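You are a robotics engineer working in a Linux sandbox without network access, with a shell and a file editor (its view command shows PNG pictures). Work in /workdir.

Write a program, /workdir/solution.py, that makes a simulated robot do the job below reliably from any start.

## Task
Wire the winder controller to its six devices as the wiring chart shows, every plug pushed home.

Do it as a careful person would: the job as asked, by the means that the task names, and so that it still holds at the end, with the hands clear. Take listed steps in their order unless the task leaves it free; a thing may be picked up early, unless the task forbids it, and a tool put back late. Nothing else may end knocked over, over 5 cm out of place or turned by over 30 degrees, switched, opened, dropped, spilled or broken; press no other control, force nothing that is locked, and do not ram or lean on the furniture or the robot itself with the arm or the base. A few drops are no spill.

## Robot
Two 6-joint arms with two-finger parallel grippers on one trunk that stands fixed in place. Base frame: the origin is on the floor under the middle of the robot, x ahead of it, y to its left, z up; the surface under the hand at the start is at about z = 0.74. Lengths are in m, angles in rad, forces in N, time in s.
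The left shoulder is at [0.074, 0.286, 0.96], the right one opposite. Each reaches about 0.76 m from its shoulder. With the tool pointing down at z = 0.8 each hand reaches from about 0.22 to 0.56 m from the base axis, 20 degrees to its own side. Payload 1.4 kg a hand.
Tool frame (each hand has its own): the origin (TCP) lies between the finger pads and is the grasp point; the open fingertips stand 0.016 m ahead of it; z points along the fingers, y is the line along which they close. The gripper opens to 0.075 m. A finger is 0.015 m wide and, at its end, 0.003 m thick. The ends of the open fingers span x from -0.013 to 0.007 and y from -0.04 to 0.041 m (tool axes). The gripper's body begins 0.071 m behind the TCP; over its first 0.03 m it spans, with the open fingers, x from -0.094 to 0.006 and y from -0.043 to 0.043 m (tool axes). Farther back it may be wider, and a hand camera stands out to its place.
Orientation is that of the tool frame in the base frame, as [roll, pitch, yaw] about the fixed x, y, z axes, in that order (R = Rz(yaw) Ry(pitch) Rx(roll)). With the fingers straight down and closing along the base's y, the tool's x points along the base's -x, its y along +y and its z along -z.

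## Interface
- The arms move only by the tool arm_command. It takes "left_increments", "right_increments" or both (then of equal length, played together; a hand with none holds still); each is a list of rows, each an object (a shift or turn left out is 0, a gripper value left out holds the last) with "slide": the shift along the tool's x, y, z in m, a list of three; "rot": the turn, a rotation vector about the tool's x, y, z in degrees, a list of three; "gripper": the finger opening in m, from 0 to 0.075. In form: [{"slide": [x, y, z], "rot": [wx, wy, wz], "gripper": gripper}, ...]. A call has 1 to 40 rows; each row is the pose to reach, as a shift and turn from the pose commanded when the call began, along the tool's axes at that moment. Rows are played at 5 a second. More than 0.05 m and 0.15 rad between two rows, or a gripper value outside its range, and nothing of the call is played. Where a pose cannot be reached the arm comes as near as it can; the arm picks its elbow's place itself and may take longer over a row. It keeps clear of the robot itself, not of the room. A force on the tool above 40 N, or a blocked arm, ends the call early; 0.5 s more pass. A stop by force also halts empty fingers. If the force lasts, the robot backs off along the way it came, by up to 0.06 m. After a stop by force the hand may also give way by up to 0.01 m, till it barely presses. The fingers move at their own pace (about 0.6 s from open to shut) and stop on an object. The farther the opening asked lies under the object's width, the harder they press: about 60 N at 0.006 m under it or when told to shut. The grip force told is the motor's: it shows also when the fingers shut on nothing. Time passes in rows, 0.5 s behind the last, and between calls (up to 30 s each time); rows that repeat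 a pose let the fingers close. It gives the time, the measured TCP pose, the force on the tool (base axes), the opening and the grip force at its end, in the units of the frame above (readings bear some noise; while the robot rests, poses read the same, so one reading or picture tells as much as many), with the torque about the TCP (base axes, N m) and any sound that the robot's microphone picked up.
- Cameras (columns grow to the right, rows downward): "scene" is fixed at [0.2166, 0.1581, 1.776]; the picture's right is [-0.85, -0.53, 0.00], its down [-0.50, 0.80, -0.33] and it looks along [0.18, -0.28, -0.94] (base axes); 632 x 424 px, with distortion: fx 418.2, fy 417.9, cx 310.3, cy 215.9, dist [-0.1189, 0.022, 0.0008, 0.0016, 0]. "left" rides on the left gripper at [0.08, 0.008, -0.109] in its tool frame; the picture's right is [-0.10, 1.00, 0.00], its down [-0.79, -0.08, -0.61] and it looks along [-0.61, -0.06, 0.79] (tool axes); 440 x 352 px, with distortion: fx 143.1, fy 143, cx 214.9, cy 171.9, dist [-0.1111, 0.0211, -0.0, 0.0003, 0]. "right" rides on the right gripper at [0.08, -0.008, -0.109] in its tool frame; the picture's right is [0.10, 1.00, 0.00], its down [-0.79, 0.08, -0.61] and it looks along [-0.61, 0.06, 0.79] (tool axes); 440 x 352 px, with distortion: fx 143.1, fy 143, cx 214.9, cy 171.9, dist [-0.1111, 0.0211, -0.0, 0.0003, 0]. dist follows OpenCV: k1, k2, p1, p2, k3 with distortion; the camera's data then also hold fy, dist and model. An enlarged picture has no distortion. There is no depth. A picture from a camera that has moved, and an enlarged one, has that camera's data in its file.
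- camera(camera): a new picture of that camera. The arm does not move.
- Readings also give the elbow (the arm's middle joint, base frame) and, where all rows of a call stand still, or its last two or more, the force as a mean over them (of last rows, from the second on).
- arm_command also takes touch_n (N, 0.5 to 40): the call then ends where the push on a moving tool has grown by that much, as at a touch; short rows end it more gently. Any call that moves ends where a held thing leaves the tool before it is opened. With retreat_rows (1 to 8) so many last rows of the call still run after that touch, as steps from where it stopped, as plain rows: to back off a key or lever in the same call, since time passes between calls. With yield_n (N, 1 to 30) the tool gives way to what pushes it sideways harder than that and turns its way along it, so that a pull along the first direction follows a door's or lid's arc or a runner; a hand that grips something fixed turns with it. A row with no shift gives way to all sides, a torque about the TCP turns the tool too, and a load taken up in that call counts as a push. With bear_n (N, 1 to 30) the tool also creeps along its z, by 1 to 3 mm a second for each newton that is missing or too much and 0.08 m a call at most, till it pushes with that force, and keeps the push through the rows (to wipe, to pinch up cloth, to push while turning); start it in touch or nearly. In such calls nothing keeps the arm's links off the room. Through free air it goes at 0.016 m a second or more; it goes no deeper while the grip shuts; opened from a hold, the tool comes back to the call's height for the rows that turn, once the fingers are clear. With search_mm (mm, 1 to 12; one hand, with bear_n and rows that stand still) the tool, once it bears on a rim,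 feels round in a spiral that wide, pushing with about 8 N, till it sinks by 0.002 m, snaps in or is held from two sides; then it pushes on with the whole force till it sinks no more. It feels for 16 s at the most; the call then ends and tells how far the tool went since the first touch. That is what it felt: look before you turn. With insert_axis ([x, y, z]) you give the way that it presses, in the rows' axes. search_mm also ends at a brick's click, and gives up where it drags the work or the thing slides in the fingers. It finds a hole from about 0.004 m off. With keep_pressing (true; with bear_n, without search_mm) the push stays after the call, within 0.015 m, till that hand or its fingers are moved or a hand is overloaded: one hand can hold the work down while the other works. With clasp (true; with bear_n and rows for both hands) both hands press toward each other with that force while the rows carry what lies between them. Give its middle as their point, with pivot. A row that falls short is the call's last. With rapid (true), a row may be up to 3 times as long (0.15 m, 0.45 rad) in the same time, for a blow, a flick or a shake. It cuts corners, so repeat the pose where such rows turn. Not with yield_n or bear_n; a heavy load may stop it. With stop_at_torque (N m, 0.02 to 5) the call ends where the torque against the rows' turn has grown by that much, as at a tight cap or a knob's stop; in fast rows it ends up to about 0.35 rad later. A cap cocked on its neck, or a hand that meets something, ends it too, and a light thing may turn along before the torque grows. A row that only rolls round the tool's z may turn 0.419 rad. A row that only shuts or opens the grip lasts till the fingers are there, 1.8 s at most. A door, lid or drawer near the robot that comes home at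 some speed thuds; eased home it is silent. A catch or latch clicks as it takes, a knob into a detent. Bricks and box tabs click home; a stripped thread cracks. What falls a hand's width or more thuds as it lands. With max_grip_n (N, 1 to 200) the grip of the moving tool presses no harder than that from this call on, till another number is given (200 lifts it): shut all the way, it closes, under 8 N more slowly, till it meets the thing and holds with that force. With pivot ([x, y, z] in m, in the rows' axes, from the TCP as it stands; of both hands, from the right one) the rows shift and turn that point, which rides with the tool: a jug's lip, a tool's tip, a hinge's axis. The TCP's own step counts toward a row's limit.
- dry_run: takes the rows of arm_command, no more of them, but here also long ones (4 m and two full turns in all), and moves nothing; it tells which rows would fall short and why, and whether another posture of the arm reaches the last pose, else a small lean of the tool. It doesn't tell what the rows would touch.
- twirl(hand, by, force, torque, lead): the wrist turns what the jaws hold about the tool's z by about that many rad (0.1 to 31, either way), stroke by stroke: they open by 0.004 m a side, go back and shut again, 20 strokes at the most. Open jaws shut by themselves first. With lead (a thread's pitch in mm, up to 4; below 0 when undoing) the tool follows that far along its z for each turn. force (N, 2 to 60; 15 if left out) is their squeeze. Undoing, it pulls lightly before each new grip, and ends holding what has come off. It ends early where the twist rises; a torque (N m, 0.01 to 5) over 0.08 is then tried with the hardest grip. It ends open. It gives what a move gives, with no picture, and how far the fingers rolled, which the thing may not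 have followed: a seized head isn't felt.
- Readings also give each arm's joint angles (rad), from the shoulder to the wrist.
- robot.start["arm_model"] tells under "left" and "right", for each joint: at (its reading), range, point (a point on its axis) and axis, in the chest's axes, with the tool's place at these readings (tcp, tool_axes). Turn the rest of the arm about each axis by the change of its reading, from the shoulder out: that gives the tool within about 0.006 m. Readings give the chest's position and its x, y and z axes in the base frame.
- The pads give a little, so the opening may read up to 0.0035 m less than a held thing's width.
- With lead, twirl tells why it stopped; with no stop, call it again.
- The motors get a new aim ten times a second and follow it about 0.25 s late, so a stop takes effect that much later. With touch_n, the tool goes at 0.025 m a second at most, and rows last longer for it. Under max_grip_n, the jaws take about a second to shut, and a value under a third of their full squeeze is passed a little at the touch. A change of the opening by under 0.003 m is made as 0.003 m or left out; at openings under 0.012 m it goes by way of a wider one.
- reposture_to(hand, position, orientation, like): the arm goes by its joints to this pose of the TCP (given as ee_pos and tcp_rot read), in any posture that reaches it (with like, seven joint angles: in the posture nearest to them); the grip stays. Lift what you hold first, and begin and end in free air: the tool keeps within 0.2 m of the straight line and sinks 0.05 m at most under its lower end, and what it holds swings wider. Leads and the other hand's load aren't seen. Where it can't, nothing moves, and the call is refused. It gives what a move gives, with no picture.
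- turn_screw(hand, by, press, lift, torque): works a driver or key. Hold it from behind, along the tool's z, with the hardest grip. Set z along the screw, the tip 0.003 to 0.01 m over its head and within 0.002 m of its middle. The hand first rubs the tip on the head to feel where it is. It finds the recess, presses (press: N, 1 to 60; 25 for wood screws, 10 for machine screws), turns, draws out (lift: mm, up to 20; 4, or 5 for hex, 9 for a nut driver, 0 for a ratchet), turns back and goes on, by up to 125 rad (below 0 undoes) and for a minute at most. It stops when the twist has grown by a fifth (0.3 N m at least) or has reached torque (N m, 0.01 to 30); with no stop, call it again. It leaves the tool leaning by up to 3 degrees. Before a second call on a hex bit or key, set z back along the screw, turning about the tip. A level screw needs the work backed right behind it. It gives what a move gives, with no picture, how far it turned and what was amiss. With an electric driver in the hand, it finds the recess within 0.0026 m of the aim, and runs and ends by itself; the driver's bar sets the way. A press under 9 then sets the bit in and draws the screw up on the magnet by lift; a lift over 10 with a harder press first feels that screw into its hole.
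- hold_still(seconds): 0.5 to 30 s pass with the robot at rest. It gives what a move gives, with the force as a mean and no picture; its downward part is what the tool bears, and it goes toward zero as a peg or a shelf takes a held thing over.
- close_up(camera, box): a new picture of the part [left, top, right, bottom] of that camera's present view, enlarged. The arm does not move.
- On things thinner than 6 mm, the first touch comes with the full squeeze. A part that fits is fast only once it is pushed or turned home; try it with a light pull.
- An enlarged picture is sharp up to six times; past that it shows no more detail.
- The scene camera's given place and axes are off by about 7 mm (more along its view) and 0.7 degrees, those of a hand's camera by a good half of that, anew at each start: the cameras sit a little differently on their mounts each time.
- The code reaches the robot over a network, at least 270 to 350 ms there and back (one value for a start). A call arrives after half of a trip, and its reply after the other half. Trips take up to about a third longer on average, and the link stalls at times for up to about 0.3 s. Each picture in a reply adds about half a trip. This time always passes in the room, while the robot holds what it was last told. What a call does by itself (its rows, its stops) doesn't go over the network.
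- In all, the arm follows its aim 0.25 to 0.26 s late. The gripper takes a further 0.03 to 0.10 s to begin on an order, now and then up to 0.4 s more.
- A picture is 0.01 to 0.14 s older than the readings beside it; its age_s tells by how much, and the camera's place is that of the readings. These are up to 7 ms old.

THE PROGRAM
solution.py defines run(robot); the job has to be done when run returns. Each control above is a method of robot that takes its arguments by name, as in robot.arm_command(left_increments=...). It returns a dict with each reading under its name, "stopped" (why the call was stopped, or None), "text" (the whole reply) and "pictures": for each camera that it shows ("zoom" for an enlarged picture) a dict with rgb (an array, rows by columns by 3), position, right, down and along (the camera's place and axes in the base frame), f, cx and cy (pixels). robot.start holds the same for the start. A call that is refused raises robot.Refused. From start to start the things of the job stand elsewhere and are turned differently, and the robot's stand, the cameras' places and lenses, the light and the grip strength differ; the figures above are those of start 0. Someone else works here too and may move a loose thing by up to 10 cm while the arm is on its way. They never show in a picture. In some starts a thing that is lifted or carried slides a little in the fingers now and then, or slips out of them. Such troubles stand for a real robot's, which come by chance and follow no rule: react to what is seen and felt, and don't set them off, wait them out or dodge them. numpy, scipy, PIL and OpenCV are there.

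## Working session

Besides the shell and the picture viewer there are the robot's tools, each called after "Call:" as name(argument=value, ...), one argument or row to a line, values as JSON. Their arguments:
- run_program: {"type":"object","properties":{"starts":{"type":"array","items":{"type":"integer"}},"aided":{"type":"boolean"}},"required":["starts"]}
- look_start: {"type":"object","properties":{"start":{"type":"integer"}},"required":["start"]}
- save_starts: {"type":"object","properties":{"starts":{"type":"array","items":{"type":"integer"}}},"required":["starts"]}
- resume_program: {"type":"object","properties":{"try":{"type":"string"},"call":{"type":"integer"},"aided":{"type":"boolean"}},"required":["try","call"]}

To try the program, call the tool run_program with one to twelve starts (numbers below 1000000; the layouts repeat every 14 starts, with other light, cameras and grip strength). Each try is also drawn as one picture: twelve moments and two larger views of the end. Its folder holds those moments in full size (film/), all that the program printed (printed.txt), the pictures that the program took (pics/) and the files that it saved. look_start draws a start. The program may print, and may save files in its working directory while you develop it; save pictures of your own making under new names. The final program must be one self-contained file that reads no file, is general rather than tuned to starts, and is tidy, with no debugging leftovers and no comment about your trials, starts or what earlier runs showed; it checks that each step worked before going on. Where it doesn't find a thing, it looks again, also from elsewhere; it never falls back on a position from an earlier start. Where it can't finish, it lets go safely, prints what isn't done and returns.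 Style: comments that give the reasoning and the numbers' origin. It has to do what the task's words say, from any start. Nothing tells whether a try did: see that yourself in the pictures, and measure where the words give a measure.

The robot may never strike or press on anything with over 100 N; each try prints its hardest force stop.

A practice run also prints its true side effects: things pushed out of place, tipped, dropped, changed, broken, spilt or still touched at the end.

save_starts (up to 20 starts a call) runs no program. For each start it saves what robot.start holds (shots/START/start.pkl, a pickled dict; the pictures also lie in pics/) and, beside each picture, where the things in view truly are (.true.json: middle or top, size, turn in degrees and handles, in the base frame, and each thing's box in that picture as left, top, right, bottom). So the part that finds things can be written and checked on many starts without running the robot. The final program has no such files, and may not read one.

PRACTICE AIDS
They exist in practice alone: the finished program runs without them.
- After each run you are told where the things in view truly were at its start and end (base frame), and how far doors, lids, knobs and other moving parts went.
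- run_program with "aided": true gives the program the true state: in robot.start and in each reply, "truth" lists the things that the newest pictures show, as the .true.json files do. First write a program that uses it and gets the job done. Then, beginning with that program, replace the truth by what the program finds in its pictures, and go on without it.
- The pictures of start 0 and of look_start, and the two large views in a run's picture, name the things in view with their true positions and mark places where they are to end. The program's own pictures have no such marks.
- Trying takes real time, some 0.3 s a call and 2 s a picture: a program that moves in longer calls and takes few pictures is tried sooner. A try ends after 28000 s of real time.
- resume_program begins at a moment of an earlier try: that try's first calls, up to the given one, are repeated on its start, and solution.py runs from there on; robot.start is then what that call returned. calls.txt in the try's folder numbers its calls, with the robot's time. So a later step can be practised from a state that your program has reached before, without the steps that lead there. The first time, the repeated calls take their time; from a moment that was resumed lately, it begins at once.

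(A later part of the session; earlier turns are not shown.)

```bash
cd /workdir; cat src/50_space.py src/60_bench.py
```

```text
# ---- Room to move, and ways to hold a plug -------------------------------------------------
def corners(low, high):
    return np.array(list(itertools.product(*zip(low, high))), float)


def hand_points(arm, opening):
    """Points on the outside of a hand, in its tool frame: fingers, body, wrist, and the camera on its stick."""
    sections = finger_sections(opening)
    fingers = np.linspace(sections[:, :-1], sections[:, 1:], 3, endpoint=False)
    body = list(itertools.product(np.linspace(-0.094, 0.006, 6), (-0.043, 0, 0.043), (-0.071, -0.1)))
    wrist = [(0.04 * math.cos(angle) - 0.044, 0.04 * math.sin(angle), z) for angle in CIRCLE[::6] for z in (-0.13, -0.17)]
    camera = arm.mount[:3, 3] + corners([-0.012] * 3, [0.012] * 3)
    stick = np.linspace([0.0, 0.0, -0.112], arm.mount[:3, 3], 5)
    return np.concatenate([np.reshape(part, (-1, 3)) for part in (fingers, sections[:, -1], body, wrist, camera, stick)])


def hand_boxes(arm, opening):
    """The same hand as boxes, the gap between its fingers included, to hold against thin things."""
    steps = np.linspace(FINGER[0, 0], FINGER[-1, 0], 8)
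    front, rear, thick = (np.interp(-(steps[1:] + steps[:-1]) / 2, -FINGER[:, 0], FINGER[:, k]) for k in (1, 2, 3))
    side = opening / 2 + thick
    boxes = [*zip(zip(front, -side, steps[1:]), zip(rear, side, steps[:-1])),
             ((-0.094, -0.043, -0.17), (0.006, 0.043, steps[-1])), (arm.mount[:3, 3] - (0.08, 0.012, 0.012), arm.mount[:3, 3] + 0.012)]
    return Boxes([(np.eye(4), low, high) for low, high in boxes])


class Boxes:
    """Obstacles, each a frame with a box's low and high corner in it."""

    def __init__(self, boxes):
        self.boxes = boxes

    def clearance(self, tools, points):
        """For each pose, the least distance from the points that ride with it to any box; 50 mm at the most."""
        world = carry(tools[..., None, :, :], points)
        least = np.full(world.shape[:-2], 0.05)
        for where, low, high in self.boxes if world.size else []:
            local = (world - where[:3, 3]) @ where[:3, :3]
            beyond = np.maximum(low - local, local - high)
            deepest = np.maximum(np.maximum(beyond[..., 0], beyond[..., 1]), beyond[..., 2])
            if deepest.min() < 0.05:
                least = np.minimum(least, np.where(deepest > 0, norm(np.maximum(beyond, 0)), deepest).min(-1))
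        return least

    def solids(self):
        return [carry(where, corners(low, high)) for where, low, high in self.boxes]


def furniture(cell):
    """The controller, the chart behind it and the devices, measured in pictures squared up to their faces."""
    floor, boxes = BENCH_Z - SOCKET_Z, []
    for row in cell.rows:
        if row == "controller":
            boxes += [(cell.row_frame(row), (0, -0.188, floor), (0.066, 0.188, 0.055)),
                      (cell.row_frame(row), (0, -0.215, floor), (0.066, 0.215, floor + 0.003)),
                      (cell.row_frame(row), (0.105, -0.29, floor), (0.4, 0.27, 0.35))]
        else:
            for socket in cell.sockets(row):
                boxes += [(socket, (0, -0.027, floor), (0.09, 0.027, 0.027)),
                          (socket, (-0.002, -0.039, floor), (0.1, 0.039, floor + 0.007))]
    return boxes


SHOULDER_PLATE = (np.eye(4), (-0.2, -0.42, 0.855), (0.15, 0.42, 0.93))       # it overhangs the bench's near edge
PLUG_BOX = (TAIL + 0.004, -0.008, -0.008), (PIN_TIP - 0.002, 0.008, 0.008)
PLUG_POINTS = surface([TAIL, BARREL_REAR, NUT_FRONT, PIN_TIP], [0.0035, 0.008, 0.0087, 0.005], CIRCLE[::12])
PAD_MIDDLE = -0.009                                # the pads lie on the barrel's rear two thirds


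def rolled(angle):
    return pose(turn(AHEAD, angle), np.zeros(3))


def back_by(distance):
    return pose(np.eye(3), np.multiply.outer(-np.asarray(distance), AHEAD))


def seat(socket):
    """The frame of a plug that is home: its nut bears on the face."""
    return socket @ back_by(NUT_FRONT)


class Grasp:
    """A way to take a lying plug. The hand is tilted along the plug, and may be rolled round it to get past a
    wall, or be turned off its line (the closing fingers square it up), or face it from the pin's side."""

    def __init__(self, tilt, roll, swing, flipped):
        self.tilt, self.roll, self.swing, self.flipped = rad(tilt), rad(roll), rad(swing), flipped
        self.opening = 2 * (BARREL_RADIUS / math.cos(self.swing) + 0.012 * math.tan(abs(self.swing)) + 0.0045)
        # How far the tips can reach past the plug's axis with the lower one 1 mm off the bench.
        self.depth = (LYING_Z - BENCH_Z - 0.001 - (self.opening / 2 + 0.002) * math.sin(abs(self.roll))) / math.cos(self.roll)
        axes = tool_axes(0.0, self.tilt)
        front, rear = (apply(axes, FINGER[:3, [k, 3, 0]] * [1, 0, 1]) for k in (1, 2))
        height = rear[0, 2] + self.depth
        front = np.r_[rear[:1], front]
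        middle = sum(np.interp(height, edge[:, 2], edge[:, 0]) for edge in (front, rear)) / 2
        hold = pose(turn(UP, math.pi * flipped), np.zeros(3)) @ pose(axes, [-middle, 0, -height])
        self.hold = back_by(-PAD_MIDDLE) @ hold                                  # the tool in the held plug's frame
        self.take = back_by(-PAD_MIDDLE) @ pose(turn(UP, self.swing), np.zeros(3)) @ rolled(self.roll) @ hold
        self.cost = abs(roll) / 12 + abs(swing) / 15 + max(0.0, 0.005 - self.depth) / 0.001


GRASPS = [grasp for options in itertools.product((5, 15, 22, 29, 35, 40), (-22, -15, -8, 0, 8, 15, 22),
                                                 (-24, -12, 0, 12, 24), (False, True))
          if (grasp := Grasp(*options)).depth > 0.0015]
CORD_GRASPS = [Grasp(tilt, 0, 0, flipped) for tilt in (0, 10) for flipped in (False, True)]
HOVER = 0.04 * UP
HANG_BEHIND = 0.08                                 # a hoisted cord curves back this far before it hangs straight
LEAD_IN = 0.045                                    # the straight run up to a socket


def shortfall(value, least, enough):
    """A cost: 0 with enough, rising to 4 at the least that will do, and prohibitive under it."""
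    return np.where(value < least, 100.0, 4 * np.clip((enough - value) / (enough - least), 0, 1) ** 2)


def reach_cost(arm, *tools):
    return shortfall(np.min([arm.room(tool) for tool in tools], 0), 0.04, 0.3)


def take_costs(arm, plug, grasps, fixed, loose, raised):
    """The cost of each grasp for a lying plug, among fixed boxes, loose plugs and the points of raised cords."""
    tools = plug @ [grasp.take for grasp in grasps]
    costs = reach_cost(arm, tools, shifted(tools, HOVER)) + [grasp.cost for grasp in grasps]
    raised = raised[norm(raised - plug[:3, 3]) < 0.19]
    # What lies over the plug would be lifted with it.
    over = Boxes([(plug, (BARREL_REAR - 0.005, -BARREL_RADIUS, -0.01), (PIN_TIP, BARREL_RADIUS, 0.1))])
    costs += shortfall(over.clearance(np.eye(4), raised), 0.002, 0.012)
    for opening in {grasp.opening for grasp in grasps}:
        which = (costs < 50) & [grasp.opening == opening for grasp in grasps]
        points = hand_points(arm, opening)
        costs[which] += shortfall(fixed.clearance(tools[which], points), 0.0005, 0.008)
        # Other plugs give way, and so does an arch by a few millimetres.
        costs[which] += np.minimum(shortfall(loose.clearance(tools[which], points), -0.002, 0.005), 12)
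        costs[which] += 2 * shortfall(hand_boxes(arm, opening).clearance(inverse(tools[which]), raised), -0.003, 0.012)
    return costs


def push_cost(arm, socket, hold, fixed, rolls=np.radians(np.arange(-35, 36, 5.0))):
    """The least cost of pushing a plug home that is held so, and the roll round the socket that gives it."""
    rolls = np.atleast_1d(rolls)
    before, home = (seat(socket) @ back_by(distance) @ rolled(rolls) @ hold for distance in (LEAD_IN, 0.0))
    costs = reach_cost(arm, before, home) + np.abs(rolls) / rad(20)
    joints = arm.solve(home)
    aims = joints + arm.winding(joints, inverse(hold)[:3, 3], 25 * socket[:3, 0])
    low, high = arm.chain.limits.T
    costs += shortfall(np.minimum(aims - low, high - aims).min(-1), -0.1, 0.1)
    costs += shortfall(fixed.clearance(home, hand_points(arm, 2 * BARREL_RADIUS)), 0.004, 0.013)
    # Far from the shoulder, its friction lets the hand rise and sink by jerks.
    costs += shortfall(-norm(flat(socket[:3, 3] - arm.chain.point[0])), -0.7, -0.45) * 2
    return costs.min(), rolls[costs.argmin()]


def hoisted(arm, over, length):
    """Tool poses that let so much of a lead hang 50 mm clear over places on the bench.

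    The arm gets that high only with the hand stretched out, and within 0.2 to 0.5 m of its shoulder.
    """
    out = flat(over - arm.chain.point[0])
    place = flat(arm.chain.point[0]) + unit(out) * np.clip(norm(out) + HANG_BEHIND, 0.2, 0.5)[..., None]
    return pose(tool_axes(heading_of(out), rad(80)), place + (BENCH_Z + 0.05 + length) * UP)


# ---- Looking round and getting about -------------------------------------------------------
# The controller stands ahead of the robot and the devices to both sides: the inward heading of each row.
ROW_HEADING = {"controller": 0.0, "left": rad(90), "right": rad(-90)}
BENCH_MIDDLE = np.array([0.39, -0.08, SOCKET_Z])   # the middle of the hands' reach, as the survey's first aim


class Bench:
    """What is known of the bench, and the moves that keep clear of it."""

    def __init__(self, robot):
        self.robot = robot
        self.left, self.right = self.arms = [Arm(robot, side) for side in ("left", "right")]
        self.cell = Cell(self.arms)
        self.lying = {colour: [] for colour in COLOURS}    # frames of the loose plugs that have been seen
        self.cords = {}                                    # colour -> points along that lead
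        self.seated = {}                                   # (row, place in the row) -> colour

    def socket(self, name):
        return self.cell.sockets(name[0])[name[1]]

    def seats(self, colour):
        return [seat(self.socket(name))[:3, 3] for name in self.seated if self.seated[name] == colour]

    def fixed(self):
        plugs = [(seat(self.socket(name)), *PLUG_BOX) for name in self.seated]
        return Boxes([SHOULDER_PLATE, *furniture(self.cell), *plugs])

    def before_controller(self, back, side):
        """Places on the bench, by their distance from the controller's face and to the left of its middle."""
        return carry(self.cell.row_frame("controller"), np.stack(np.broadcast_arrays(-back, side, LYING_Z - SOCKET_Z), -1))

    def travel(self, arm, goal, opening=None, held=None, tether=None, step=0.045):
        """Sends the hand to a pose by the shortest of some ways that keeps clear.

        held: a plug's frame in the tool's; tether: a point, and how far from it the hand may get.
        """
        other = self.arms[arm is self.left]
        if not other.parked and goal is not arm.rest:
            self.park(other)
        points = hand_points(arm, max(arm.width, opening or 0))
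        if held is not None:
            points = np.concatenate([points, carry(held, PLUG_POINTS)])
        # Loose plugs and the cords' arches count as a layer over the bench.
        obstacles = Boxes([*self.fixed().boxes, (np.eye(4), (-1, -2, 0), (2, 2, BENCH_Z + 0.03))])
        start = arm.end
        ends = obstacles.clearance(np.array([start, goal]), points)
        best = math.inf, None
        for rise, by_joints, detour in itertools.product((0, 0.03, 0.07, 0.12, 0.2), (False, True), (0, 0.05, 0.12)):
            height = min(start[2, 3], goal[2, 3]) + rise
            first, last = (shifted(end, UP * max(0.0, height - end[2, 3])) for end in (start, goal))
            middle = between(first, last, 0.5)
            middle = shifted(middle, detour * unit(flat(BENCH_MIDDLE - 0.05 * AHEAD - middle[:3, 3])))
            vias = [via for via in (first, *([middle] if detour else []), last)
                    if min(sum(gap(via, end)) for end in (start, goal)) > 0.001] + [goal]
            length = sum(gap(a, b)[0] for a, b in zip([start, *vias], vias)) + 0.02 * by_joints
            if length < best[0]:
                path = arm.path(vias, step, by_joints)
                cost = length + self.way_cost(arm, path, obstacles, points, ends, tether)
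                best = min(best, (cost, path), key=lambda item: item[0])
        if best[0] > 50:
            raise Trouble(f"no clear way for the {arm.side} hand")
        arm.add(best[1], opening)

    @staticmethod
    def way_cost(arm, path, obstacles, points, ends, tether):
        """In m of detour. Near its ends a way need have no more room than they have."""
        start = arm.end
        path = np.concatenate([[arm.solve(start)], path])
        steps = np.abs(np.diff(path, axis=0)).max()
        tools = arm.reached(np.linspace(path[:-1], path[1:], 3)[1:].swapaxes(0, 1).reshape(-1, 6))
        if steps > 0.5 or arm.room(tools).min() < min(0.01, arm.room(start) - 0.01):
            return 100.0
        if tether:
            drawn = norm(tools[:, :3, 3] - tether[0])
            if drawn.max() > max(tether[1], drawn[0] + 0.003, drawn[-1] + 0.003):
                return 100.0
        away = norm(tools[:, None, :3, 3] - [start[:3, 3], tools[-1, :3, 3]])
        wanted = np.minimum(0.03, (ends + 0.3 * away).min(1) - 0.002)
        lack = np.maximum(wanted - obstacles.clearance(tools, points), 0).max()
        return 100.0 if lack > 0.018 else 20 * lack + max(0.0, steps - 0.2)

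    def park(self, arm):
        self.travel(arm, arm.rest)
        arm.arrive()
        arm.parked = True

    def view_of(self, arm, point, heading, slant, distance, zoom):
        """A picture of a point from a slant, with the fingers open; None where the arm cannot get there."""
        tool = arm.viewpoint(point, heading, slant, distance)
        if tool is None:
            return None
        self.travel(arm, tool, FULL_OPEN)
        return arm.look(point, zoom)

    def find_row(self, arm, row, slant, distance, zoom):
        """Looks till a picture shows the row whole: again at the rings it saw, else along the bench for some."""
        heading = ROW_HEADING[row]
        inward, along = level(heading), level(heading + rad(90))
        first = (self.cell.row_frame(row)[:3, 3] if row in self.cell.rows
                 else BENCH_MIDDLE + inward * (0.14 if row == "controller" else 0.34))
        aims = [first + a * inward + b * along for a, b in ((0, 0), (0, 0.1), (0, -0.1), (0.1, 0), (-0.1, 0))]
        for attempt in range(8):
            aim = aims.pop(0) if aims else first
            view = self.view_of(arm, aim, heading + rad(12 * (attempt // 2 % 3) * (-1) ** attempt),
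                                rad(slant), distance, zoom * 0.95 ** attempt)
            if view is not None:
                if row in self.cell.add(view):
                    return view
                rings = [carry(view.camera, ring[1]) for ring in view.rings if ring[0] == row]
                if rings:                          # their middle lies toward the missing ones, as seen from the aim
                    aims.insert(0, np.r_[(1.5 * np.mean(rings, 0) - 0.5 * aim)[:2], SOCKET_Z])
        raise Trouble(f"the {row} sockets were not found")

    def survey(self):
        """Each hand looks at all three rows; the sockets and both arms' errors are fitted to what they saw."""
        # Row, swing off its heading and slant (degrees), distance, zoom. A swung look need not show the row whole.
        looks = {self.right: [("controller", 0, 62, 0.36, 1.9), ("controller", 20, 52, 0.3, 2), ("right", 0, 52, 0.3, 2),
                              ("right", 30, 48, 0.28, 2), ("left", 0, 60, 0.4, 2.4)],
                 self.left: [("right", 0, 62, 0.45, 3), ("controller", -20, 62, 0.34, 1.9), ("left", 0, 46, 0.3, 2),
                             ("left", -35, 50, 0.3, 2)]}
        for arm in looks:
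            tips = []
            for row, swing, slant, distance, zoom in looks[arm]:
                if swing == 0:
                    self.find_row(arm, row, slant, distance, zoom)
                elif view := self.view_of(arm, self.cell.row_frame(row)[:3, 3], ROW_HEADING[row] + rad(swing),
                                          rad(slant), distance, zoom):
                    self.cell.add(view)
                if len(tips) < 3:
                    tips.append(arm.look(carry(arm.tool, finger_apexes(0).mean(0)), 4))
            rays = find_apexes(tips)
            if rays is not None:
                self.cell.apexes[arm] = finger_apexes(tips[0].width), rays
        misfit = self.cell.fit()
        for view in self.cell.views:
            self.note_plugs(view)
        print(f"survey: misfit {misfit:.2f}", {row: np.round(numbers, 3).tolist() for row, numbers in self.cell.rows.items()})

    def hidden(self, view):
        """The pixels of the controller, chart and devices, and of the fingers."""
        return hull_mask(view, Boxes(furniture(self.cell)).solids(), 2) | masks_of(view)["fingers"]

    def note_plugs(self, view):
        """Brings the list of loose plugs up to date with what a view shows."""
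        hidden = hull_mask(view, self.fixed().solids()[1:], 1)

        def in_sight(plug):
            pixels = view.project(carry(plug, [[TAIL, 0, 0], [0, 0, 0], [NUT_FRONT, 0, 0]]))
            covered = pick_pixels(view, hidden | masks_of(view)["fingers"], pixels, outside=True)
            return not covered.any() and norm(plug[:3, 3] - view.eye) < 0.45

        view.plugs = {}
        for colour in COLOURS:
            count, known = 2 - len(self.seats(colour)), self.lying[colour]
            # A plug that is partly hidden by a cord is believed only where one was seen before.
            found = [fit_lying(view, plug)[0] for score, plug in (find_plugs(view, colour, hidden) if count else [])
                     if score > (0.4 if any(alike(plug, old) for old in known) else 0.7)]
            unseen = [old for old in known if not in_sight(old) and all(gap(old, plug)[0] > 0.03 for plug in found)]
            view.plugs[colour], self.lying[colour] = found, (found + unseen)[:count]

    def look_down(self, aim, heading=0.0, slant=rad(12)):
        """Notes the plugs round a place on the bench, with the hand that is out if that can get near enough."""
        for arm, nearer in itertools.product(sorted(self.arms, key=lambda arm: arm.parked), (0.0, 0.07, 0.14)):
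            tool = arm.viewpoint(aim + nearer * unit(flat(arm.chain.point[0] - aim)), heading, slant, 0.36, 30)
            if tool is not None:
                self.travel(arm, tool, FULL_OPEN)
                # The picture's far part is the wider, so it is centred beyond the aim.
                view = arm.look(aim + 0.02 * level(heading), 2.1 + 3 * nearer)
                self.note_plugs(view)
                return view
        return None

    def look_round(self):
        """Two views from above bring the loose plugs and all cords up to date."""
        hand = min(self.arms, key=lambda arm: arm.parked).end[:3, 3]
        aims = sorted(self.before_controller(0.17, np.array([0.17, -0.17])), key=lambda aim: norm(aim - hand))
        views = [(view, self.hidden(view)) for aim in aims if (view := self.look_down(aim))]
        plugs = [*itertools.chain(*self.lying.values()), *(seat(self.socket(name)) for name in self.seated)]
        for colour in COLOURS:
            points, eyes = [np.zeros((0, 3))], [np.zeros((0, 3))]
            for view, hidden in views:
                # Nuts and pins glint as white as the white cord.
                metal = colour == "white" and hull_mask(view, [part for plug in plugs for part in plug_solids(plug, 0.002)[:2]])
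                seen = cord_points(view, colour, hidden | metal)
                back, side, _ = carry(inverse(self.cell.row_frame("controller")), seen).T
                points.append(seen[(-0.31 < back) & (back < 0.07) & (np.abs(side) < 0.42)])
                eyes.append(0 * points[-1] + view.eye)
            self.cords[colour] = raise_arches(np.concatenate(points), np.concatenate(eyes), self.seats(colour))
        # A cord that runs over a plug is as much in the way as an arch.
        self.crossings = np.reshape([plug[:3, 3] + 0.012 * UP for view, hidden in views for colour in COLOURS
                                     for plug in view.plugs[colour] if crossed(view, colour, plug, hidden)], (-1, 3))
        for view, hidden in views:
            DEBUG(view, "top", lying=self.lying, cords=self.cords, crossings=self.crossings)

    def search(self, enough):
        """Looks farther out and from aside, till enough has been seen."""
        for back, side, heading, slant in ((0.0, 0.3, 0, 22), (0.2, 0.25, 60, 30), (0.25, 0.0, 0, 5), (0.2, -0.25, -60, 30),
                                           (0.0, -0.3, 0, 22), (0.1, 0.0, 40, 30), (0.1, 0.0, -40, 30)):
            if not enough():
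                self.look_down(self.before_controller(back, side), rad(heading), rad(slant))
```

```bash
cd /workdir; cat src/80_job.py; cat solution.py; cat dev/devrun.py dev/exp.py dev/ck.py dev/rec.py dev/build.sh
```

```text
# ---- Choosing what to do next ----------------------------------------------------------------
# A plug taken straight into a socket; spot is where the lead's other plug is laid, if that is loose too.
Connection = namedtuple("Connection", "cost arm colour name plug grasp spot")
# A lead held at a plug or a stretch of cord and laid down anew, so that one of its plugs lands as given.
Relaying = namedtuple("Relaying", "cost arm colour hold grasp at_plug length landing end tether")
PLAIN_GRASP = Grasp(35, 0, 0, False)
TURNED_ROUND = pose(turn(UP, math.pi), np.zeros(3))


def cheapest(steps):
    return min((step for step in steps if step and step.cost < 50), key=lambda step: step.cost, default=None)


def distance_to(points, others):
    """For each point, how far off the nearest of the others is, as seen from above."""
    return cdist(points[:, :2], others[:, :2]).min(1, initial=1.0)


class Job(Hands):
    def __init__(self, robot):
        super().__init__(robot)
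        self.wiring = {}                           # colour -> the names of its two sockets
        self.pushes = {}                           # (arm, socket name) -> the cost of pushing, for each grasp
        self.misses = []                           # where picks have failed
        self.setbacks = Counter()                  # colour -> steps that did not seat a plug

    def empty(self, colour):
        return [name for name in self.wiring[colour] if name not in self.seated]

    def push_costs(self, arm, name):
        if (arm.side, name) not in self.pushes:
            others = [(seat(self.socket(other)), *PLUG_BOX) for names in self.wiring.values() for other in names if other != name]
            fixed = Boxes([SHOULDER_PLATE, *furniture(self.cell), *others])
            # Tilted by 35 degrees the hand is clear of the face, and its camera still of the bench.
            by_tilt = {grasp.tilt: push_cost(arm, self.socket(name), grasp.hold, fixed)[0] + abs(grasp.tilt - PLAIN_GRASP.tilt) / rad(15)
                       for grasp in GRASPS if not (grasp.roll or grasp.swing or grasp.flipped)}
            self.pushes[arm.side, name] = np.array([by_tilt[grasp.tilt] + 100 * grasp.flipped for grasp in GRASPS])
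        return self.pushes[arm.side, name]

    def raised(self, but=None):
        points = np.concatenate([self.crossings, *(points for colour, points in self.cords.items() if colour != but)])
        return points[points[:, 2] > RAISED_Z]

    def take_costs(self, arm, plug, grasps):
        loose = Boxes([(other, *PLUG_BOX) for plugs in self.lying.values() for other in plugs
                       if other is not plug and gap(other, plug)[0] < 0.1])
        missed = sum(norm(plug[:3, 3] - place) < 0.015 for place in self.misses)
        return take_costs(arm, plug, grasps, self.fixed(), loose, self.raised()) + 22 * missed

    def spots(self):
        """Places to lay a plug: between the rows of devices, and no nearer to the bench's edge than they are."""
        back, side = np.meshgrid(np.arange(0.07, 0.27, 0.015), np.arange(-0.26, 0.27, 0.02))
        return self.before_controller(back.ravel(), side.ravel())

    def landing_costs(self, colour, plugs, name):
        """How badly placed each of these plugs would be, to be taken into the named socket."""
        middles = plugs[:, :3, 3]
        tools = plugs @ PLAIN_GRASP.take
        costs = np.min([reach_cost(arm, tools, shifted(tools, HOVER)) + self.push_costs(arm, name).min()
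                        + shortfall(Boxes([SHOULDER_PLATE]).clearance(shifted(tools, HOVER), hand_points(arm, 0.02)[::4]), 0.005, 0.03)
                        for arm in self.arms], 0) - min(self.push_costs(arm, name).min() for arm in self.arms)
        others = [plug[:3, 3] for other in COLOURS if other != colour for plug in self.lying[other]]
        tall = np.vstack([self.raised(colour), *others])
        cords = np.concatenate([points for other, points in self.cords.items() if other != colour])
        # A plug lands within some 30 mm of its aim; the hand camera needs room behind it.
        costs += 2 * np.minimum(shortfall(distance_to(middles, tall), 0.02, 0.07), 10)
        costs += np.minimum(shortfall(distance_to(middles - 0.13 * plugs[:, :3, 0], self.raised(colour)), 0.0, 0.03), 4) / 2
        costs += np.minimum(shortfall(distance_to(middles, cords), 0.0, 0.025), 4) / 3
        loops = [final_loop(*(seat(self.socket(name)) for name in self.wiring[other]))
                 for other in COLOURS if other != colour and len(self.seats(other)) == 1]
        return costs + np.minimum(shortfall(distance_to(middles, np.vstack([np.zeros((0, 3)), *loops])), 0.02, 0.07), 6)

    @staticmethod
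    def harm(colour, tracks, usable):
        """The cost of a cord along each track: it may cover plugs that can still be taken, or a lead's last one."""
        costs = np.zeros(len(tracks))
        for other, plugs in usable.items():
            if other != colour and plugs:
                nearest = np.array([norm(flat(tracks - plug[:3, 3])).min(1) for plug in plugs])
                covered = np.clip((0.06 - nearest) / 0.04, 0, 1)
                costs += covered.sum(0) + 14 * covered.prod(0)
        return costs

    def connections(self):
        """For each lead, the cheapest way to take one of its plugs straight into a socket, if there is one."""
        ways = {colour: [] for colour in COLOURS if self.empty(colour)}
        for colour, arm in itertools.product(ways, self.arms):
            names = [name for name in self.empty(colour) if self.push_costs(arm, name).min() < 50]
            for plug in self.lying[colour] if names else []:
                takes = self.take_costs(arm, plug, GRASPS)
                for name in names:
                    costs = takes + self.push_costs(arm, name)
                    # Changing hands takes time.
                    ways[colour].append(Connection(costs.min() + arm.parked, arm, colour, name, plug, GRASPS[costs.argmin()], None))
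        usable = {colour: [plug for plug in self.lying[colour] if any(way.plug is plug and way.cost < 20 for way in ways[colour])]
                  for colour in ways}
        return {colour: cheapest(self.with_cord(way, usable) for way in ways[colour] if way.cost < 50) for colour in ways}

    def with_cord(self, way, usable):
        """Adds to a connection what its cord will cost, and where the lead's other plug is to land."""
        home, (other,) = seat(self.socket(way.name)), (name for name in self.wiring[way.colour] if name != way.name)
        if other in self.seated:
            # Finishing a lead comes first, as it frees the place where its plug lies.
            loop = final_loop(home, seat(self.socket(other)))
            return way._replace(cost=way.cost + self.harm(way.colour, loop[None], usable)[0] - 5)
        spots = self.spots()
        out = flat(spots - home[:3, 3])
        slack, bend = LEAD_SPAN - norm(out), np.abs(angle_about(UP, -home[:3, 0], out))
        keep = (slack > 0) & (slack < 0.2) & (bend < rad(70))
        spots, out, slack, bend = spots[keep], out[keep], slack[keep], bend[keep]
        tracks = home[:3, 3] + out[:, None] * np.linspace(0, 1, 30)[:, None]
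        beyond = norm(flat(hoisted(way.arm, spots, LEAD_SPAN)[:, :3, 3] - spots)) - HANG_BEHIND
        costs = (self.landing_costs(way.colour, frame(spots, unit(out)), other) + self.harm(way.colour, tracks, usable)
                 + (slack / 0.06) ** 2 + (bend / rad(35)) ** 2 + (beyond / 0.03) ** 2)
        return way._replace(cost=way.cost + min(costs.min(), 25), spot=spots[costs.argmin()])

    def holds(self, colour):
        """Ways to get hold of a lead: (frame there, whether it is a plug's, length of lead ahead of it, length behind).

        A cord's frame points toward the plug that is to be laid: the loose one, or of two the farther one.
        """
        points, seats = self.cords[colour], self.seats(colour)
        holds = [(plug, True, 0.0 if seats else LEAD_SPAN) for plug in self.lying[colour]]
        if len(points) > 20:
            start = [*seats, *(plug[:3, 3] for plug in self.lying[colour]), points[norm(points - points.mean(0)).argmax()]][0]
            along = lengths_along(points, start)
            others = np.concatenate([cord for other, cord in self.cords.items() if other != colour])
            for length in np.arange(0.06, LEAD_SPAN - 0.05, 0.02):
                stretch = straight_stretch(points, points[np.abs(along - length).argmin()])
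                if stretch is not None and distance_to(stretch[None, :3, 3], others)[0] > 0.011:
                    local = carry(inverse(stretch), points)
                    near = norm(local) < 0.02
                    onward = bool(seats) or length < LEAD_SPAN / 2
                    if (local[near, 0] @ (along[near] - along[near].mean()) > 0) != onward:
                        stretch = stretch @ TURNED_ROUND
                    holds.append((stretch, False, LEAD_SPAN - length if onward else length))
        return holds

    def relaying(self, colour):
        """The cheapest way to lay a lead anew, so that one of its plugs can be taken."""
        seats, fixed, takes = self.seats(colour), self.fixed(), []
        for (hold, at_plug, length), arm in itertools.product(self.holds(colour), self.arms):
            grasps = GRASPS if at_plug else CORD_GRASPS
            costs = self.take_costs(arm, hold, grasps) + 2 * (not at_plug) + (length / 0.04 if seats else 0)
            takes.append((costs.min(), arm, hold, grasps[costs.argmin()], at_plug, length))
        spots, ways = self.spots()[::3], level(np.radians(np.arange(0, 360, 30)))
        landings = frame(np.repeat(spots, len(ways), 0), np.tile(ways, (len(spots), 1)))
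        placing = self.landing_costs(colour, landings, self.empty(colour)[-1])
        landings, placing = landings[placing < placing.min() + 12], placing[placing < placing.min() + 12]
        steps = []
        for cost, arm, hold, grasp, at_plug, length in sorted(takes, key=lambda take: take[0])[:6]:
            ends = landings @ back_by(length) @ (TURNED_ROUND if at_plug and length else np.eye(4))
            tools = shifted(ends @ grasp.hold, HOVER)
            costs = placing + reach_cost(arm, tools, ends @ grasp.hold) + 100 * (distance_to(ends[:, :3, 3], self.spots()) > 0.04)
            costs[costs < 50] += shortfall(fixed.clearance(tools[costs < 50], hand_points(arm, 0.028)), 0.01, 0.03)
            tether = (seats[0], LEAD_SPAN - length - 0.02) if seats else None
            if tether:
                costs += 100 * (norm(tools[:, :3, 3] - tether[0]) > tether[1])
                # The cord is to run on toward its seat, and not to double back.
                costs += 4 * (1 - dot(landings[:, :3, 0], unit(ends[:, :3, 3] - tether[0])))
            best = costs.argmin()
            steps.append(Relaying(cost + costs[best], arm, colour, hold, grasp, at_plug, length, landings[best], ends[best], tether))
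        return cheapest(steps)

    def take(self, arm, colour, hold, grasp, at_plug=True):
        try:
            return (self.take_plug if at_plug else self.take_cord)(arm, colour, hold, grasp)
        except Trouble:
            self.misses.append(hold[:3, 3])
            raise

    def relay(self, step):
        held = self.take(step.arm, step.colour, step.hold, step.grasp, step.at_plug)
        self.lying[step.colour] = []
        if step.length:
            self.lay(step.arm, step.length, step.landing[:3, 3], shifted(step.end @ step.grasp.hold, HOVER), held, step.tether)
            self.let_go(step.arm, UP)
        else:
            self.put_down(step.arm, held, step.landing, step.tether)

    def connect(self, step):
        arm, colour, home = step.arm, step.colour, seat(self.socket(step.name))
        tether = next(((place, LEAD_SPAN - 0.005) for place in self.seats(colour)), None)
        held = self.take(arm, colour, step.plug, step.grasp)
        roll = rolled(push_cost(arm, self.socket(step.name), inverse(held), self.fixed())[1])
        try:
            if tether:
                # A long straight run leaves the cord behind its plug, and not across the next sockets.
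                for distance in (0.16, 0.12, 0.08):
                    tool = shifted(home @ back_by(distance) @ roll @ inverse(held), 0.035 * UP)
                    if arm.room(tool) > 0.1 and self.fixed().clearance(tool, hand_points(arm, arm.width)) > 0.02:
                        self.travel(arm, tool, held=held, tether=tether)
                        break
            else:
                self.lying[colour] = []
                self.lay(arm, LEAD_SPAN, step.spot, shifted(home @ back_by(LEAD_IN) @ roll @ inverse(held), 0.03 * UP), held)
            self.insert(arm, colour, step.name, held, tether)
        except Trouble:
            if arm.width > PLUG_WIDTH[0]:
                spare = step.plug if tether else shifted(home @ back_by(0.1), (LYING_Z - SOCKET_Z) * UP)
                self.put_down(arm, held, spare, tether)
            raise

    def next_step(self):
        """The cheapest connection; but a lead with no plug to be had is laid anew before it gets buried deeper."""
        steps = []
        for colour, way in self.connections().items():
            print("   ", colour, way and (round(way.cost, 1), way.arm.side, way.name, np.round(way.plug[:2, 3], 3)))
            if self.setbacks[colour] < 10:
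                if way is None:
                    self.search(lambda: self.lying[colour] or len(self.cords[colour]) > 20)
                    way = self.relaying(colour)
                    way = way and way._replace(cost=way.cost / 4 - 5)
                steps.append(way and way._replace(cost=way.cost + 2 * self.setbacks[colour]))
        return min(filter(None, steps), key=lambda step: step.cost, default=None)

    def step(self):
        """Looks at the bench and does one thing; tells whether there was anything that it could do."""
        self.look_round()
        step = self.next_step()
        if step is None:
            return False
        print(type(step).__name__, step.colour, step.arm.side, f"cost {step.cost:.1f}", np.round(np.degrees([step.grasp.tilt, step.grasp.roll, step.grasp.swing])), step.grasp.flipped,
              *((step.name, np.round(step.plug[:2, 3], 3), round(math.degrees(heading_of(step.plug[:3, 0]))), "spot", step.spot) if isinstance(step, Connection)
                else (step.hold[:2, 3], step.at_plug, step.length, "landing", step.landing[:2, 3], step.landing[:2, 0])), "t", step.arm.reply["time"])
        self.setbacks[step.colour] += 1
        if isinstance(step, Connection):
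            self.connect(step)
            self.setbacks[step.colour] -= 1
        else:
            self.relay(step)
        return True

    def recover(self):
        """After trouble: finishes the move that was begun, and lets go of what a hand still holds."""
        for arm in self.arms:
            arm.play()
            if arm.width < 0.02:
                self.let_go(arm, UP)
                arm.play()
import sys
sys.path.insert(0,'/workdir/dev')
from devrun import *
def run(robot):
    robot=rec.Rec(robot); rec.quiet()
    J=Job(robot); J.wiring=WIRING
    J.survey()
    for v in J.cell.views: DEBUG(v,'survey',rows=J.cell.rows)
    F=J.cell.row_frame('controller')
    v=J.view_of(J.left,carry(F,[0.2,0,0.09]),heading_of(F[:3,0]),rad(55),0.42,2)
    if v is not None: DEBUG(v,'chart',rows=J.cell.rows)
    ck.save(J,'survey')
    for k in range(24):
        if len(J.seated)==12: break
        try:
            if not J.step(): print('nothing to do'); break
        except Trouble as t:
            print('TROUBLE',t); J.recover()
        for a in J.arms: a.arrive()
        ck.save(J,f's{k}')
    print('seated',len(J.seated),J.seated)
    for row,side in (('right',0),('controller',-0.09),('controller',0.09),('left',0)):
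        F=J.cell.row_frame(row)
        for arm in sorted(J.arms,key=lambda a:a.parked):
            v=J.view_of(arm,carry(F,[-0.01,side,0]),heading_of(F[:3,0]),rad(35),0.27,2.6)
            if v is not None: DEBUG(v,'inspect',rows=J.cell.rows); break
    for a in J.arms:
        if not a.parked: J.park(a)
import sys
sys.path.insert(0,'/workdir/dev')
import main
from main import *
import rec,pickle,ck
np.set_printoptions(precision=4,suppress=True,linewidth=250)
_f=[None]
def DEBUG(v,tag,**k):
    if _f[0] is None: _f[0]=open('views.pkl','wb')
    pickle.dump((tag,v.rgb.astype(np.uint8),v.camera,v.tool,v.f,v.centre,v.width,k),_f[0]); _f[0].flush()
main.DEBUG=DEBUG
CH={'yellow':(0,'left',2),'orange':(1,'left',0),'purple':(2,'left',1),'white':(3,'right',0),'blue':(4,'right',1),'red':(5,'right',2)}
WIRING={c:(('controller',k),(row,j)) for c,(k,row,j) in CH.items()}
FILMING=[False]
def FILM(job,tag):
    if FILMING[0]:
        r=job.robot.camera(camera='scene'); print('   film',tag,[(t['name'],t['centre']) for t in r.get('truth',[]) if FILMING[0] in t['name']])
main.FILM=FILM
def fresh(J):
    from collections import Counter
    for k,v in dict(cords={},wiring=WIRING,pushes={},misses=[],setbacks=Counter()).items():
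        if not hasattr(J,k): setattr(J,k,v)
    return J
from devrun import *
def setup(robot,run,ckf,call,off,name,viewi,side='right'):
    robot=rec.Rec(robot)
    J=fresh(ck.load(f'/workdir/runs/{run}/{ckf}',robot)); robot.n=call
    C=rec.load(f'/workdir/runs/{run}/calls.pkl'); arm=getattr(J,side)
    prev=[c for c in C[1:call-off+1] if c[0]=='arm_command']
    arm.note(prev[-2][2]); j0=arm.joints; arm.note(prev[-1][2]); arm.going=np.clip((arm.joints-j0)/0.0015,-1,1); arm.command=arm.reading.copy(); arm.resync(1.0)
    V=rec.load(f'/workdir/runs/{run}/views.pkl')[viewi]; held=inverse(V[3])@V[7]['plug']; socket=V[7]['socket']
    return robot,J,arm,held,socket
import pickle,os,numpy as np
def save(job,name):
    r=job.robot; job.robot=None
    for a in job.arms: a.robot=None
    views=job.cell.views; job.cell.views=[]
    pickle.dump(job,open(name+'.ck','wb')); job.cell.views=views
    job.robot=r
    for a in job.arms: a.robot=r
    print('checkpoint',name,'after call',getattr(r,'n',None))
def load(path,robot):
    job=pickle.load(open(path,'rb')); job.robot=robot
    for a in job.arms: a.robot=robot
    return job
import pickle,sys,time,zlib
class Rec:
    """Records every call and reply."""
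    def __init__(s,robot,name='calls.pkl'):
        s._r=robot; s.start=robot.start; s.Refused=robot.Refused; s.n=0; s._f=open(name,'wb'); pickle.dump(('start',{},robot.start,0),s._f)
    def __getattr__(s,k):
        if k.startswith('__'): raise AttributeError(k)
        def f(**kw):
            t=time.time(); r=getattr(s._r,k)(**kw); s.n+=1
            pickle.dump((k,kw,r,time.time()-t),s._f); s._f.flush(); return r
        return f
def load(path):
    out=[]; f=open(path,'rb')
    while True:
        try: out.append(pickle.load(f))
        except Exception: return out
def quiet():
    sys.stdout=open('log.txt','w',buffering=1)
#!/bin/sh
cd /workdir; cat src/*.py > dev/main.py
```

```bash
cd /workdir; cat src/30_rings.py src/35_cell.py src/45_cords.py
```

```text
# ---- Sockets -----------------------------------------------------------------------------
CIRCLE = np.linspace(0, 2 * math.pi, 48, endpoint=False)


def ellipse_points(ellipse, scale):
    """Points round an OpenCV ellipse; scale may be an array, which adds a first axis."""
    middle, (a, b), angle = ellipse
    spokes = np.column_stack([a / 2 * np.cos(CIRCLE), b / 2 * np.sin(CIRCLE)]) @ turn(UP, rad(angle))[:2, :2].T
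    return middle + np.multiply.outer(scale, spokes)


def ellipse_misfit(ellipse, points):
    middle, (a, b), angle = ellipse
    local = (points - middle) @ turn(UP, rad(angle))[:2, :2]
    return np.abs(np.hypot(local[:, 0] * 2 / a, local[:, 1] * 2 / b) - 1)


def ring_kind(grey, ellipse):
    """+1 for a controller's ring, -1 for a device's, else 0.

    The controller's is dark from 0.70 of its radius outward, on a light panel and round a dark hole.
    A device's is light from 0.52 of its radius outward, on a darker face and round a dark middle.
    """
    hole, middle, inner, band, outer, rim, round_about = sample(
        grey, ellipse_points(ellipse, np.array([0.3, 0.43, 0.58, 0.76, 0.85, 1.09, 1.17])))
    if (np.mean(round_about > 1.4 * outer + 5) > 0.9 and np.mean(inner > 1.2 * outer + 5) > 0.85
            and np.median(hole) < 0.8 * np.median(inner)):
        return 1
    if (np.mean(band > 1.1 * rim + 5) > 0.8 and np.mean(band > 1.2 * middle + 5) > 0.9
            and np.median(inner) > 0.75 * np.median(band) and np.median(band) > 60):
        return -1
    return 0


def circle_pose(rays):
    """Middle and the two possible normals of the unit circle on whose cone the rays lie."""
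    mean = unit(rays.mean(0))
    across = unit(np.cross(mean, ACROSS))
    axes = np.array([across, np.cross(mean, across), mean])
    local = rays @ axes.T
    size = local[:, 0].std()
    x, y = local[:, 0] / local[:, 2] / size, local[:, 1] / local[:, 2] / size
    a, b, c, d, e, f = np.linalg.svd(np.column_stack([x * x, x * y, y * y, x, y, np.ones_like(x)]))[2][-1]
    cone = np.array([[a, b / 2, d / 2 * size], [b / 2, c, e / 2 * size], [d / 2 * size, e / 2 * size, f * size ** 2]])
    (low, mid, high), vectors = np.linalg.eigh(cone * np.sign(a))
    if not low < 0 < mid:
        return []
    along, wide = vectors[:, 0] * np.sign(vectors[2, 0]), vectors[:, 2]
    g, h = math.sqrt((high - mid) / (high - low)), math.sqrt((mid - low) / (high - low))
    return [((s * g * low * wide + h * high * along) @ axes / math.sqrt(-high * low), (s * g * wide + h * along) @ axes)
            for s in (1, -1)]


def find_rings(view):
    """Whole socket rings in a picture: (row, middle, inward normal), the last two in the camera's axes."""
    # The blue channel parts the white rings from the yellow device too.
    grey = cv2.GaussianBlur(view.rgb @ np.float32([0.2, 0.2, 0.6]), (0, 0), 0.7)
    found = []
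    for threshold in range(25, 215, 12):
        for contour in cv2.findContours((grey > threshold).astype(np.uint8), cv2.RETR_LIST, cv2.CHAIN_APPROX_NONE)[0]:
            if 28 < len(contour) < 1000:
                ellipse = cv2.fitEllipse(contour)
                short, long = sorted(ellipse[1])
                if short > max(9, 0.35 * long) and \
                        ellipse_misfit(ellipse, contour[:, 0]).max() * short / 2 < 1 + 0.02 * short:
                    found.append((ring_kind(grey, ellipse), ellipse))
    rings, taken = [], []
    # The light inside of a controller's ring looks like a device's ring, so the controller's come first.
    for kind, ellipse in sorted((item for item in found if item[0]), key=lambda item: -item[0]):
        if any(math.dist(ellipse[0], other) < min(ellipse[1]) / 2 for other in taken):
            continue
        taken.append(ellipse[0])
        for _ in range(2):
            spokes = ellipse_points(ellipse, np.linspace(0.84, 1.16, 33))
            slope = kind * np.gradient(sample(grey, spokes), axis=0)
            weight = np.maximum(slope - 0.5 * slope.max(0), 0)[..., None] + 1e-9
            edge = (spokes * weight).sum(0) / weight.sum(0)
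            keep = np.ones(len(edge), bool)
            for _ in range(3):
                ellipse = cv2.fitEllipse(edge[keep].astype(np.float32))
                misfit = ellipse_misfit(ellipse, edge)
                keep = misfit < max(3 * np.median(misfit), 0.005)
        poses = circle_pose(view.rays(edge[keep]))
        if not poses or not view.inside(edge, 2).all():
            continue
        # Sockets are level, which settles the normal; where it points tells the row.
        middle, normal = min(poses, key=lambda item: abs(view.camera[2, :3] @ item[1]))
        inward = view.camera[:3, :3] @ normal
        row = "controller" if inward[0] > 0.8 else "left" if inward[1] > 0.8 else "right" if inward[1] < -0.8 else None
        if row and (kind > 0) == (row == "controller") and abs(inward[2]) < 0.25:
            middle = middle * RING_RADIUS[row]
            if abs(carry(view.camera, middle)[2] - SOCKET_Z) < 0.045:
                rings.append((row, middle, normal))
    return rings


def find_apexes(views):
    """Lines of sight to the two fingertips, from pictures of them before different backgrounds."""
    view = views[0]
    light = np.max([cv2.GaussianBlur(other.rgb.max(2), (0, 0), 0.8) for other in views], 0)
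    apexes = carry(view.tool, finger_apexes(view.width))
    millimetre = 0.001 / view.pixel_size(apexes[0])
    # The fingers are the dark things that come in from the picture's lower edge.
    finger, background = np.percentile(light, [5, 60])
    dark = cv2.morphologyEx((light < finger + 0.25 * (background - finger)).astype(np.uint8), cv2.MORPH_OPEN,
                            np.ones((3, 3)))
    labels = cv2.connectedComponents(dark)[1]
    rows, columns = np.nonzero(np.isin(labels, labels[-1]) & (dark > 0))
    pixels = []
    for column, row in view.project(apexes):
        near = np.hypot(columns - column, rows - row) < 15 * millimetre
        if not near.any():
            return None
        end = near & (rows < rows[near].min() + 1.5 * millimetre)
        pixels.append([columns[end].mean(), rows[near].min() - 0.5])
    return view.rays(pixels)


class Cell:
    """The twelve sockets, fitted together with both arms' errors to all rings seen.

    A row of sockets is a straight level line, given by its middle's x and y and its inward heading, and by
    how much blur changes its rings' size.
    """

    def __init__(self, arms):
        self.arms = arms
        self.rows, self.views, self.apexes = {}, [], {}

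    def row_frame(self, row):
        x, y, heading, _ = self.rows[row]
        return pose(turn(UP, heading), [x, y, SOCKET_Z])

    def sockets(self, row):
        """Socket frames (x inward) from left to right, as one faces them."""
        places = ((ROW_COUNT[row] - 1) / 2 - np.arange(ROW_COUNT[row])) * ROW_PITCH[row]
        return self.row_frame(row) @ pose(np.eye(3), np.outer(places, ACROSS))

    def add(self, view):
        """Takes in the rings of a view; tells the rows that it shows whole."""
        view.rings, whole = find_rings(view), []
        for row, count in ROW_COUNT.items():
            rings = [ring for ring in view.rings if ring[0] == row]
            if len(rings) == count:
                whole.append(row)
                middle, normal = np.mean([ring[1:] for ring in rings], 0)
                self.rows.setdefault(row, [*carry(view.camera, middle)[:2], heading_of(view.camera[:3, :3] @ normal), 0])
        self.views.append(view)
        return whole

    def sightings(self, arm, partial):
        """(view, row, socket, middle, normal) for each ring whose socket is certain."""
        found = []
        for view in (view for view in self.views if view.arm is arm):
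            for row in self.rows:
                sockets = self.sockets(row)
                rings = sorted((ring for ring in view.rings if ring[0] == row),
                               key=lambda ring: -carry(view.camera, ring[1]) @ sockets[0, :3, 1])
                for k, (_, middle, normal) in enumerate(rings):
                    distances = norm(sockets[:, :3, 3] - carry(view.camera, middle))
                    if len(rings) == len(sockets):
                        found.append((view, row, k, middle, normal))
                    elif partial and distances.min() < 0.02:
                        found.append((view, row, distances.argmin(), middle, normal))
        return found

    def misfits(self, numbers, seen):
        """Takes the numbers on. The unit is a usual misfit: 0.5 mm across the line of sight, 2 mm along it, 2 degrees."""
        *errors, rows = np.split(numbers, len(USUAL_ERROR) * np.arange(1, len(self.arms) + 1))
        self.rows = dict(zip(self.rows, rows.reshape(-1, 4)))
        for arm, error in zip(self.arms, errors):
            arm.take_error(error)
        frames = {row: self.sockets(row) for row in self.rows}
        parts = [(error - USUAL_ERROR) / ERROR_SPREAD for error in errors]
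        parts.append(np.array([row[3] for row in self.rows.values()]) / 0.01)
        for arm, (*state, rows, sockets, middles, normals) in seen.items():
            cameras = arm.corrected(*state) @ arm.mount_error
            local = inverse(cameras) @ [frames[row][k] for row, k in zip(rows, sockets)]
            miss, sight = local[:, :3, 3] - middles * [[1 + self.rows[row][3]] for row in rows], unit(middles)
            parts += [(miss - 0.75 * sight * dot(sight, miss)[:, None]) / 0.0005, np.cross(local[:, :3, 0], normals) / rad(2)]
        for arm, (apexes, rays) in self.apexes.items():
            parts.append((unit(carry(inverse(arm.camera_in_tool), apexes)) - rays) / 0.001)
        return np.concatenate([part.ravel() for part in parts])

    def fit(self):
        """Whole rows first, as they need no calibration to be told apart; then all rings. Gives the rms misfit."""
        for partial in (False, True):
            seen = {arm: [np.array(column) for column in zip(*((*view.state, *rest) for view, *rest in found))]
                    for arm in self.arms if (found := self.sightings(arm, partial))}
            numbers = fit_numbers(lambda numbers: self.misfits(numbers, seen),
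                                  np.concatenate([*(arm.error for arm in self.arms), *self.rows.values()]), 5)
            misfits = self.misfits(numbers, seen)
            for view in self.views:
                view.arm.place(view)
        return float(np.sqrt(np.mean(misfits ** 2)))


# ---- Cords in pictures -------------------------------------------------------------------
# A cord is stiff and arches from a seated plug: the length along it, and its height over the bench there.
ARCH = (0.0, 0.09, 0.17, 0.24), (SOCKET_Z - BENCH_Z, 0.036, 0.016, CORD_RADIUS)
RAISED_Z = BENCH_Z + 0.008                         # the fingertips can get past a cord that is lower than this


def cord_labels(view, colour, hidden):
    """The connected patches of a colour, less specks and glints."""
    mask = (masks_of(view)[colour] & ~hidden).astype(np.uint8)
    if colour in ("orange", "yellow"):             # red and orange blur into the green through these hues
        mask = cv2.morphologyEx(mask, cv2.MORPH_OPEN, np.ones((3, 3)))
    _, labels, sizes, _ = cv2.connectedComponentsWithStats(mask)
    return np.where(sizes[labels, cv2.CC_STAT_AREA] >= 20, labels, 0)


def cord_points(view, colour, hidden):
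    """Points of a lead as if it lay flat on the bench, one to each 5 mm square."""
    points = view.on_level(np.argwhere(cord_labels(view, colour, hidden))[:, ::-1], BENCH_Z + CORD_RADIUS)
    _, square, count = np.unique(np.round(points / 0.005), axis=0, return_inverse=True, return_counts=True)
    return np.column_stack([np.bincount(square.ravel(), column, len(count)) / count for column in points.T])


def lengths_along(points, start):
    """How far along a cord each of its points is from the start; hidden stretches are bridged the shortest way."""
    distances = cdist(*[np.vstack([start, points])] * 2) + 1e-6
    links = np.where(distances < 0.014, distances, minimum_spanning_tree(distances).toarray())
    return dijkstra(links, directed=False, indices=0)[1:]


def raise_arches(points, eyes, seats):
    """Moves a cord's points up their lines of sight to the height that the cord has so near its seated plugs."""
    for _ in range(3 if seats and len(points) else 0):
        height = BENCH_Z + np.interp(np.min([lengths_along(points, seat) for seat in seats], 0), *ARCH)
        points = points + (eyes - points) * ((height - points[:, 2]) / (eyes - points)[:, 2])[:, None]
    return points


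def crossed(view, colour, plug, hidden):
    """Whether another cord runs over the plug: 12 mm2 of it show on the plug, and it goes on beside it."""
    inner, outer = (hull_mask(view, plug_solids(plug, margin)[:2]) for margin in (-0.002, 0.004))
    for other in COLOURS:
        if other != colour and masks_of(view)[other][inner].any():
            labels = cord_labels(view, other, hidden)
            on_plug = labels[inner & (labels > 0)]
            if np.isin(on_plug, labels[~outer]).sum() * view.pixel_size(plug[:3, 3]) ** 2 > 12e-6:
                return True
    return False


def straight_stretch(points, near):
    """A frame on the cord near a point, as if a plug lay there; None where the cord isn't plain and flat."""
    points = points[norm(flat(points - near)) < 0.018]
    if len(points) < 5 or points[:, 2].max() > RAISED_Z:
        return None
    _, spread, axes = np.linalg.svd(flat(points - points.mean(0)) / math.sqrt(len(points)))
    return frame(flat(points.mean(0)) + LYING_Z * UP, axes[0]) if spread[0] > 0.008 and spread[1] < 0.0022 else None


def final_loop(first, second):
    """Where a cord will lie between two seats: a curve that leaves both along their axes, at the cord's length."""
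    share = np.linspace(0, 1, 41)[:, None]
    for reach in np.arange(0.05, 0.4, 0.01):
        a, b, c, d = (carry(end, -back * AHEAD) for end, back in ((first, 0), (first, reach), (second, reach), (second, 0)))
        points = (1 - share) ** 3 * a + 3 * share * (1 - share) * ((1 - share) * b + share * c) + share ** 3 * d
        if norm(np.diff(points, axis=0)).sum() > LEAD_SPAN - 0.01:
            break
    return points
```

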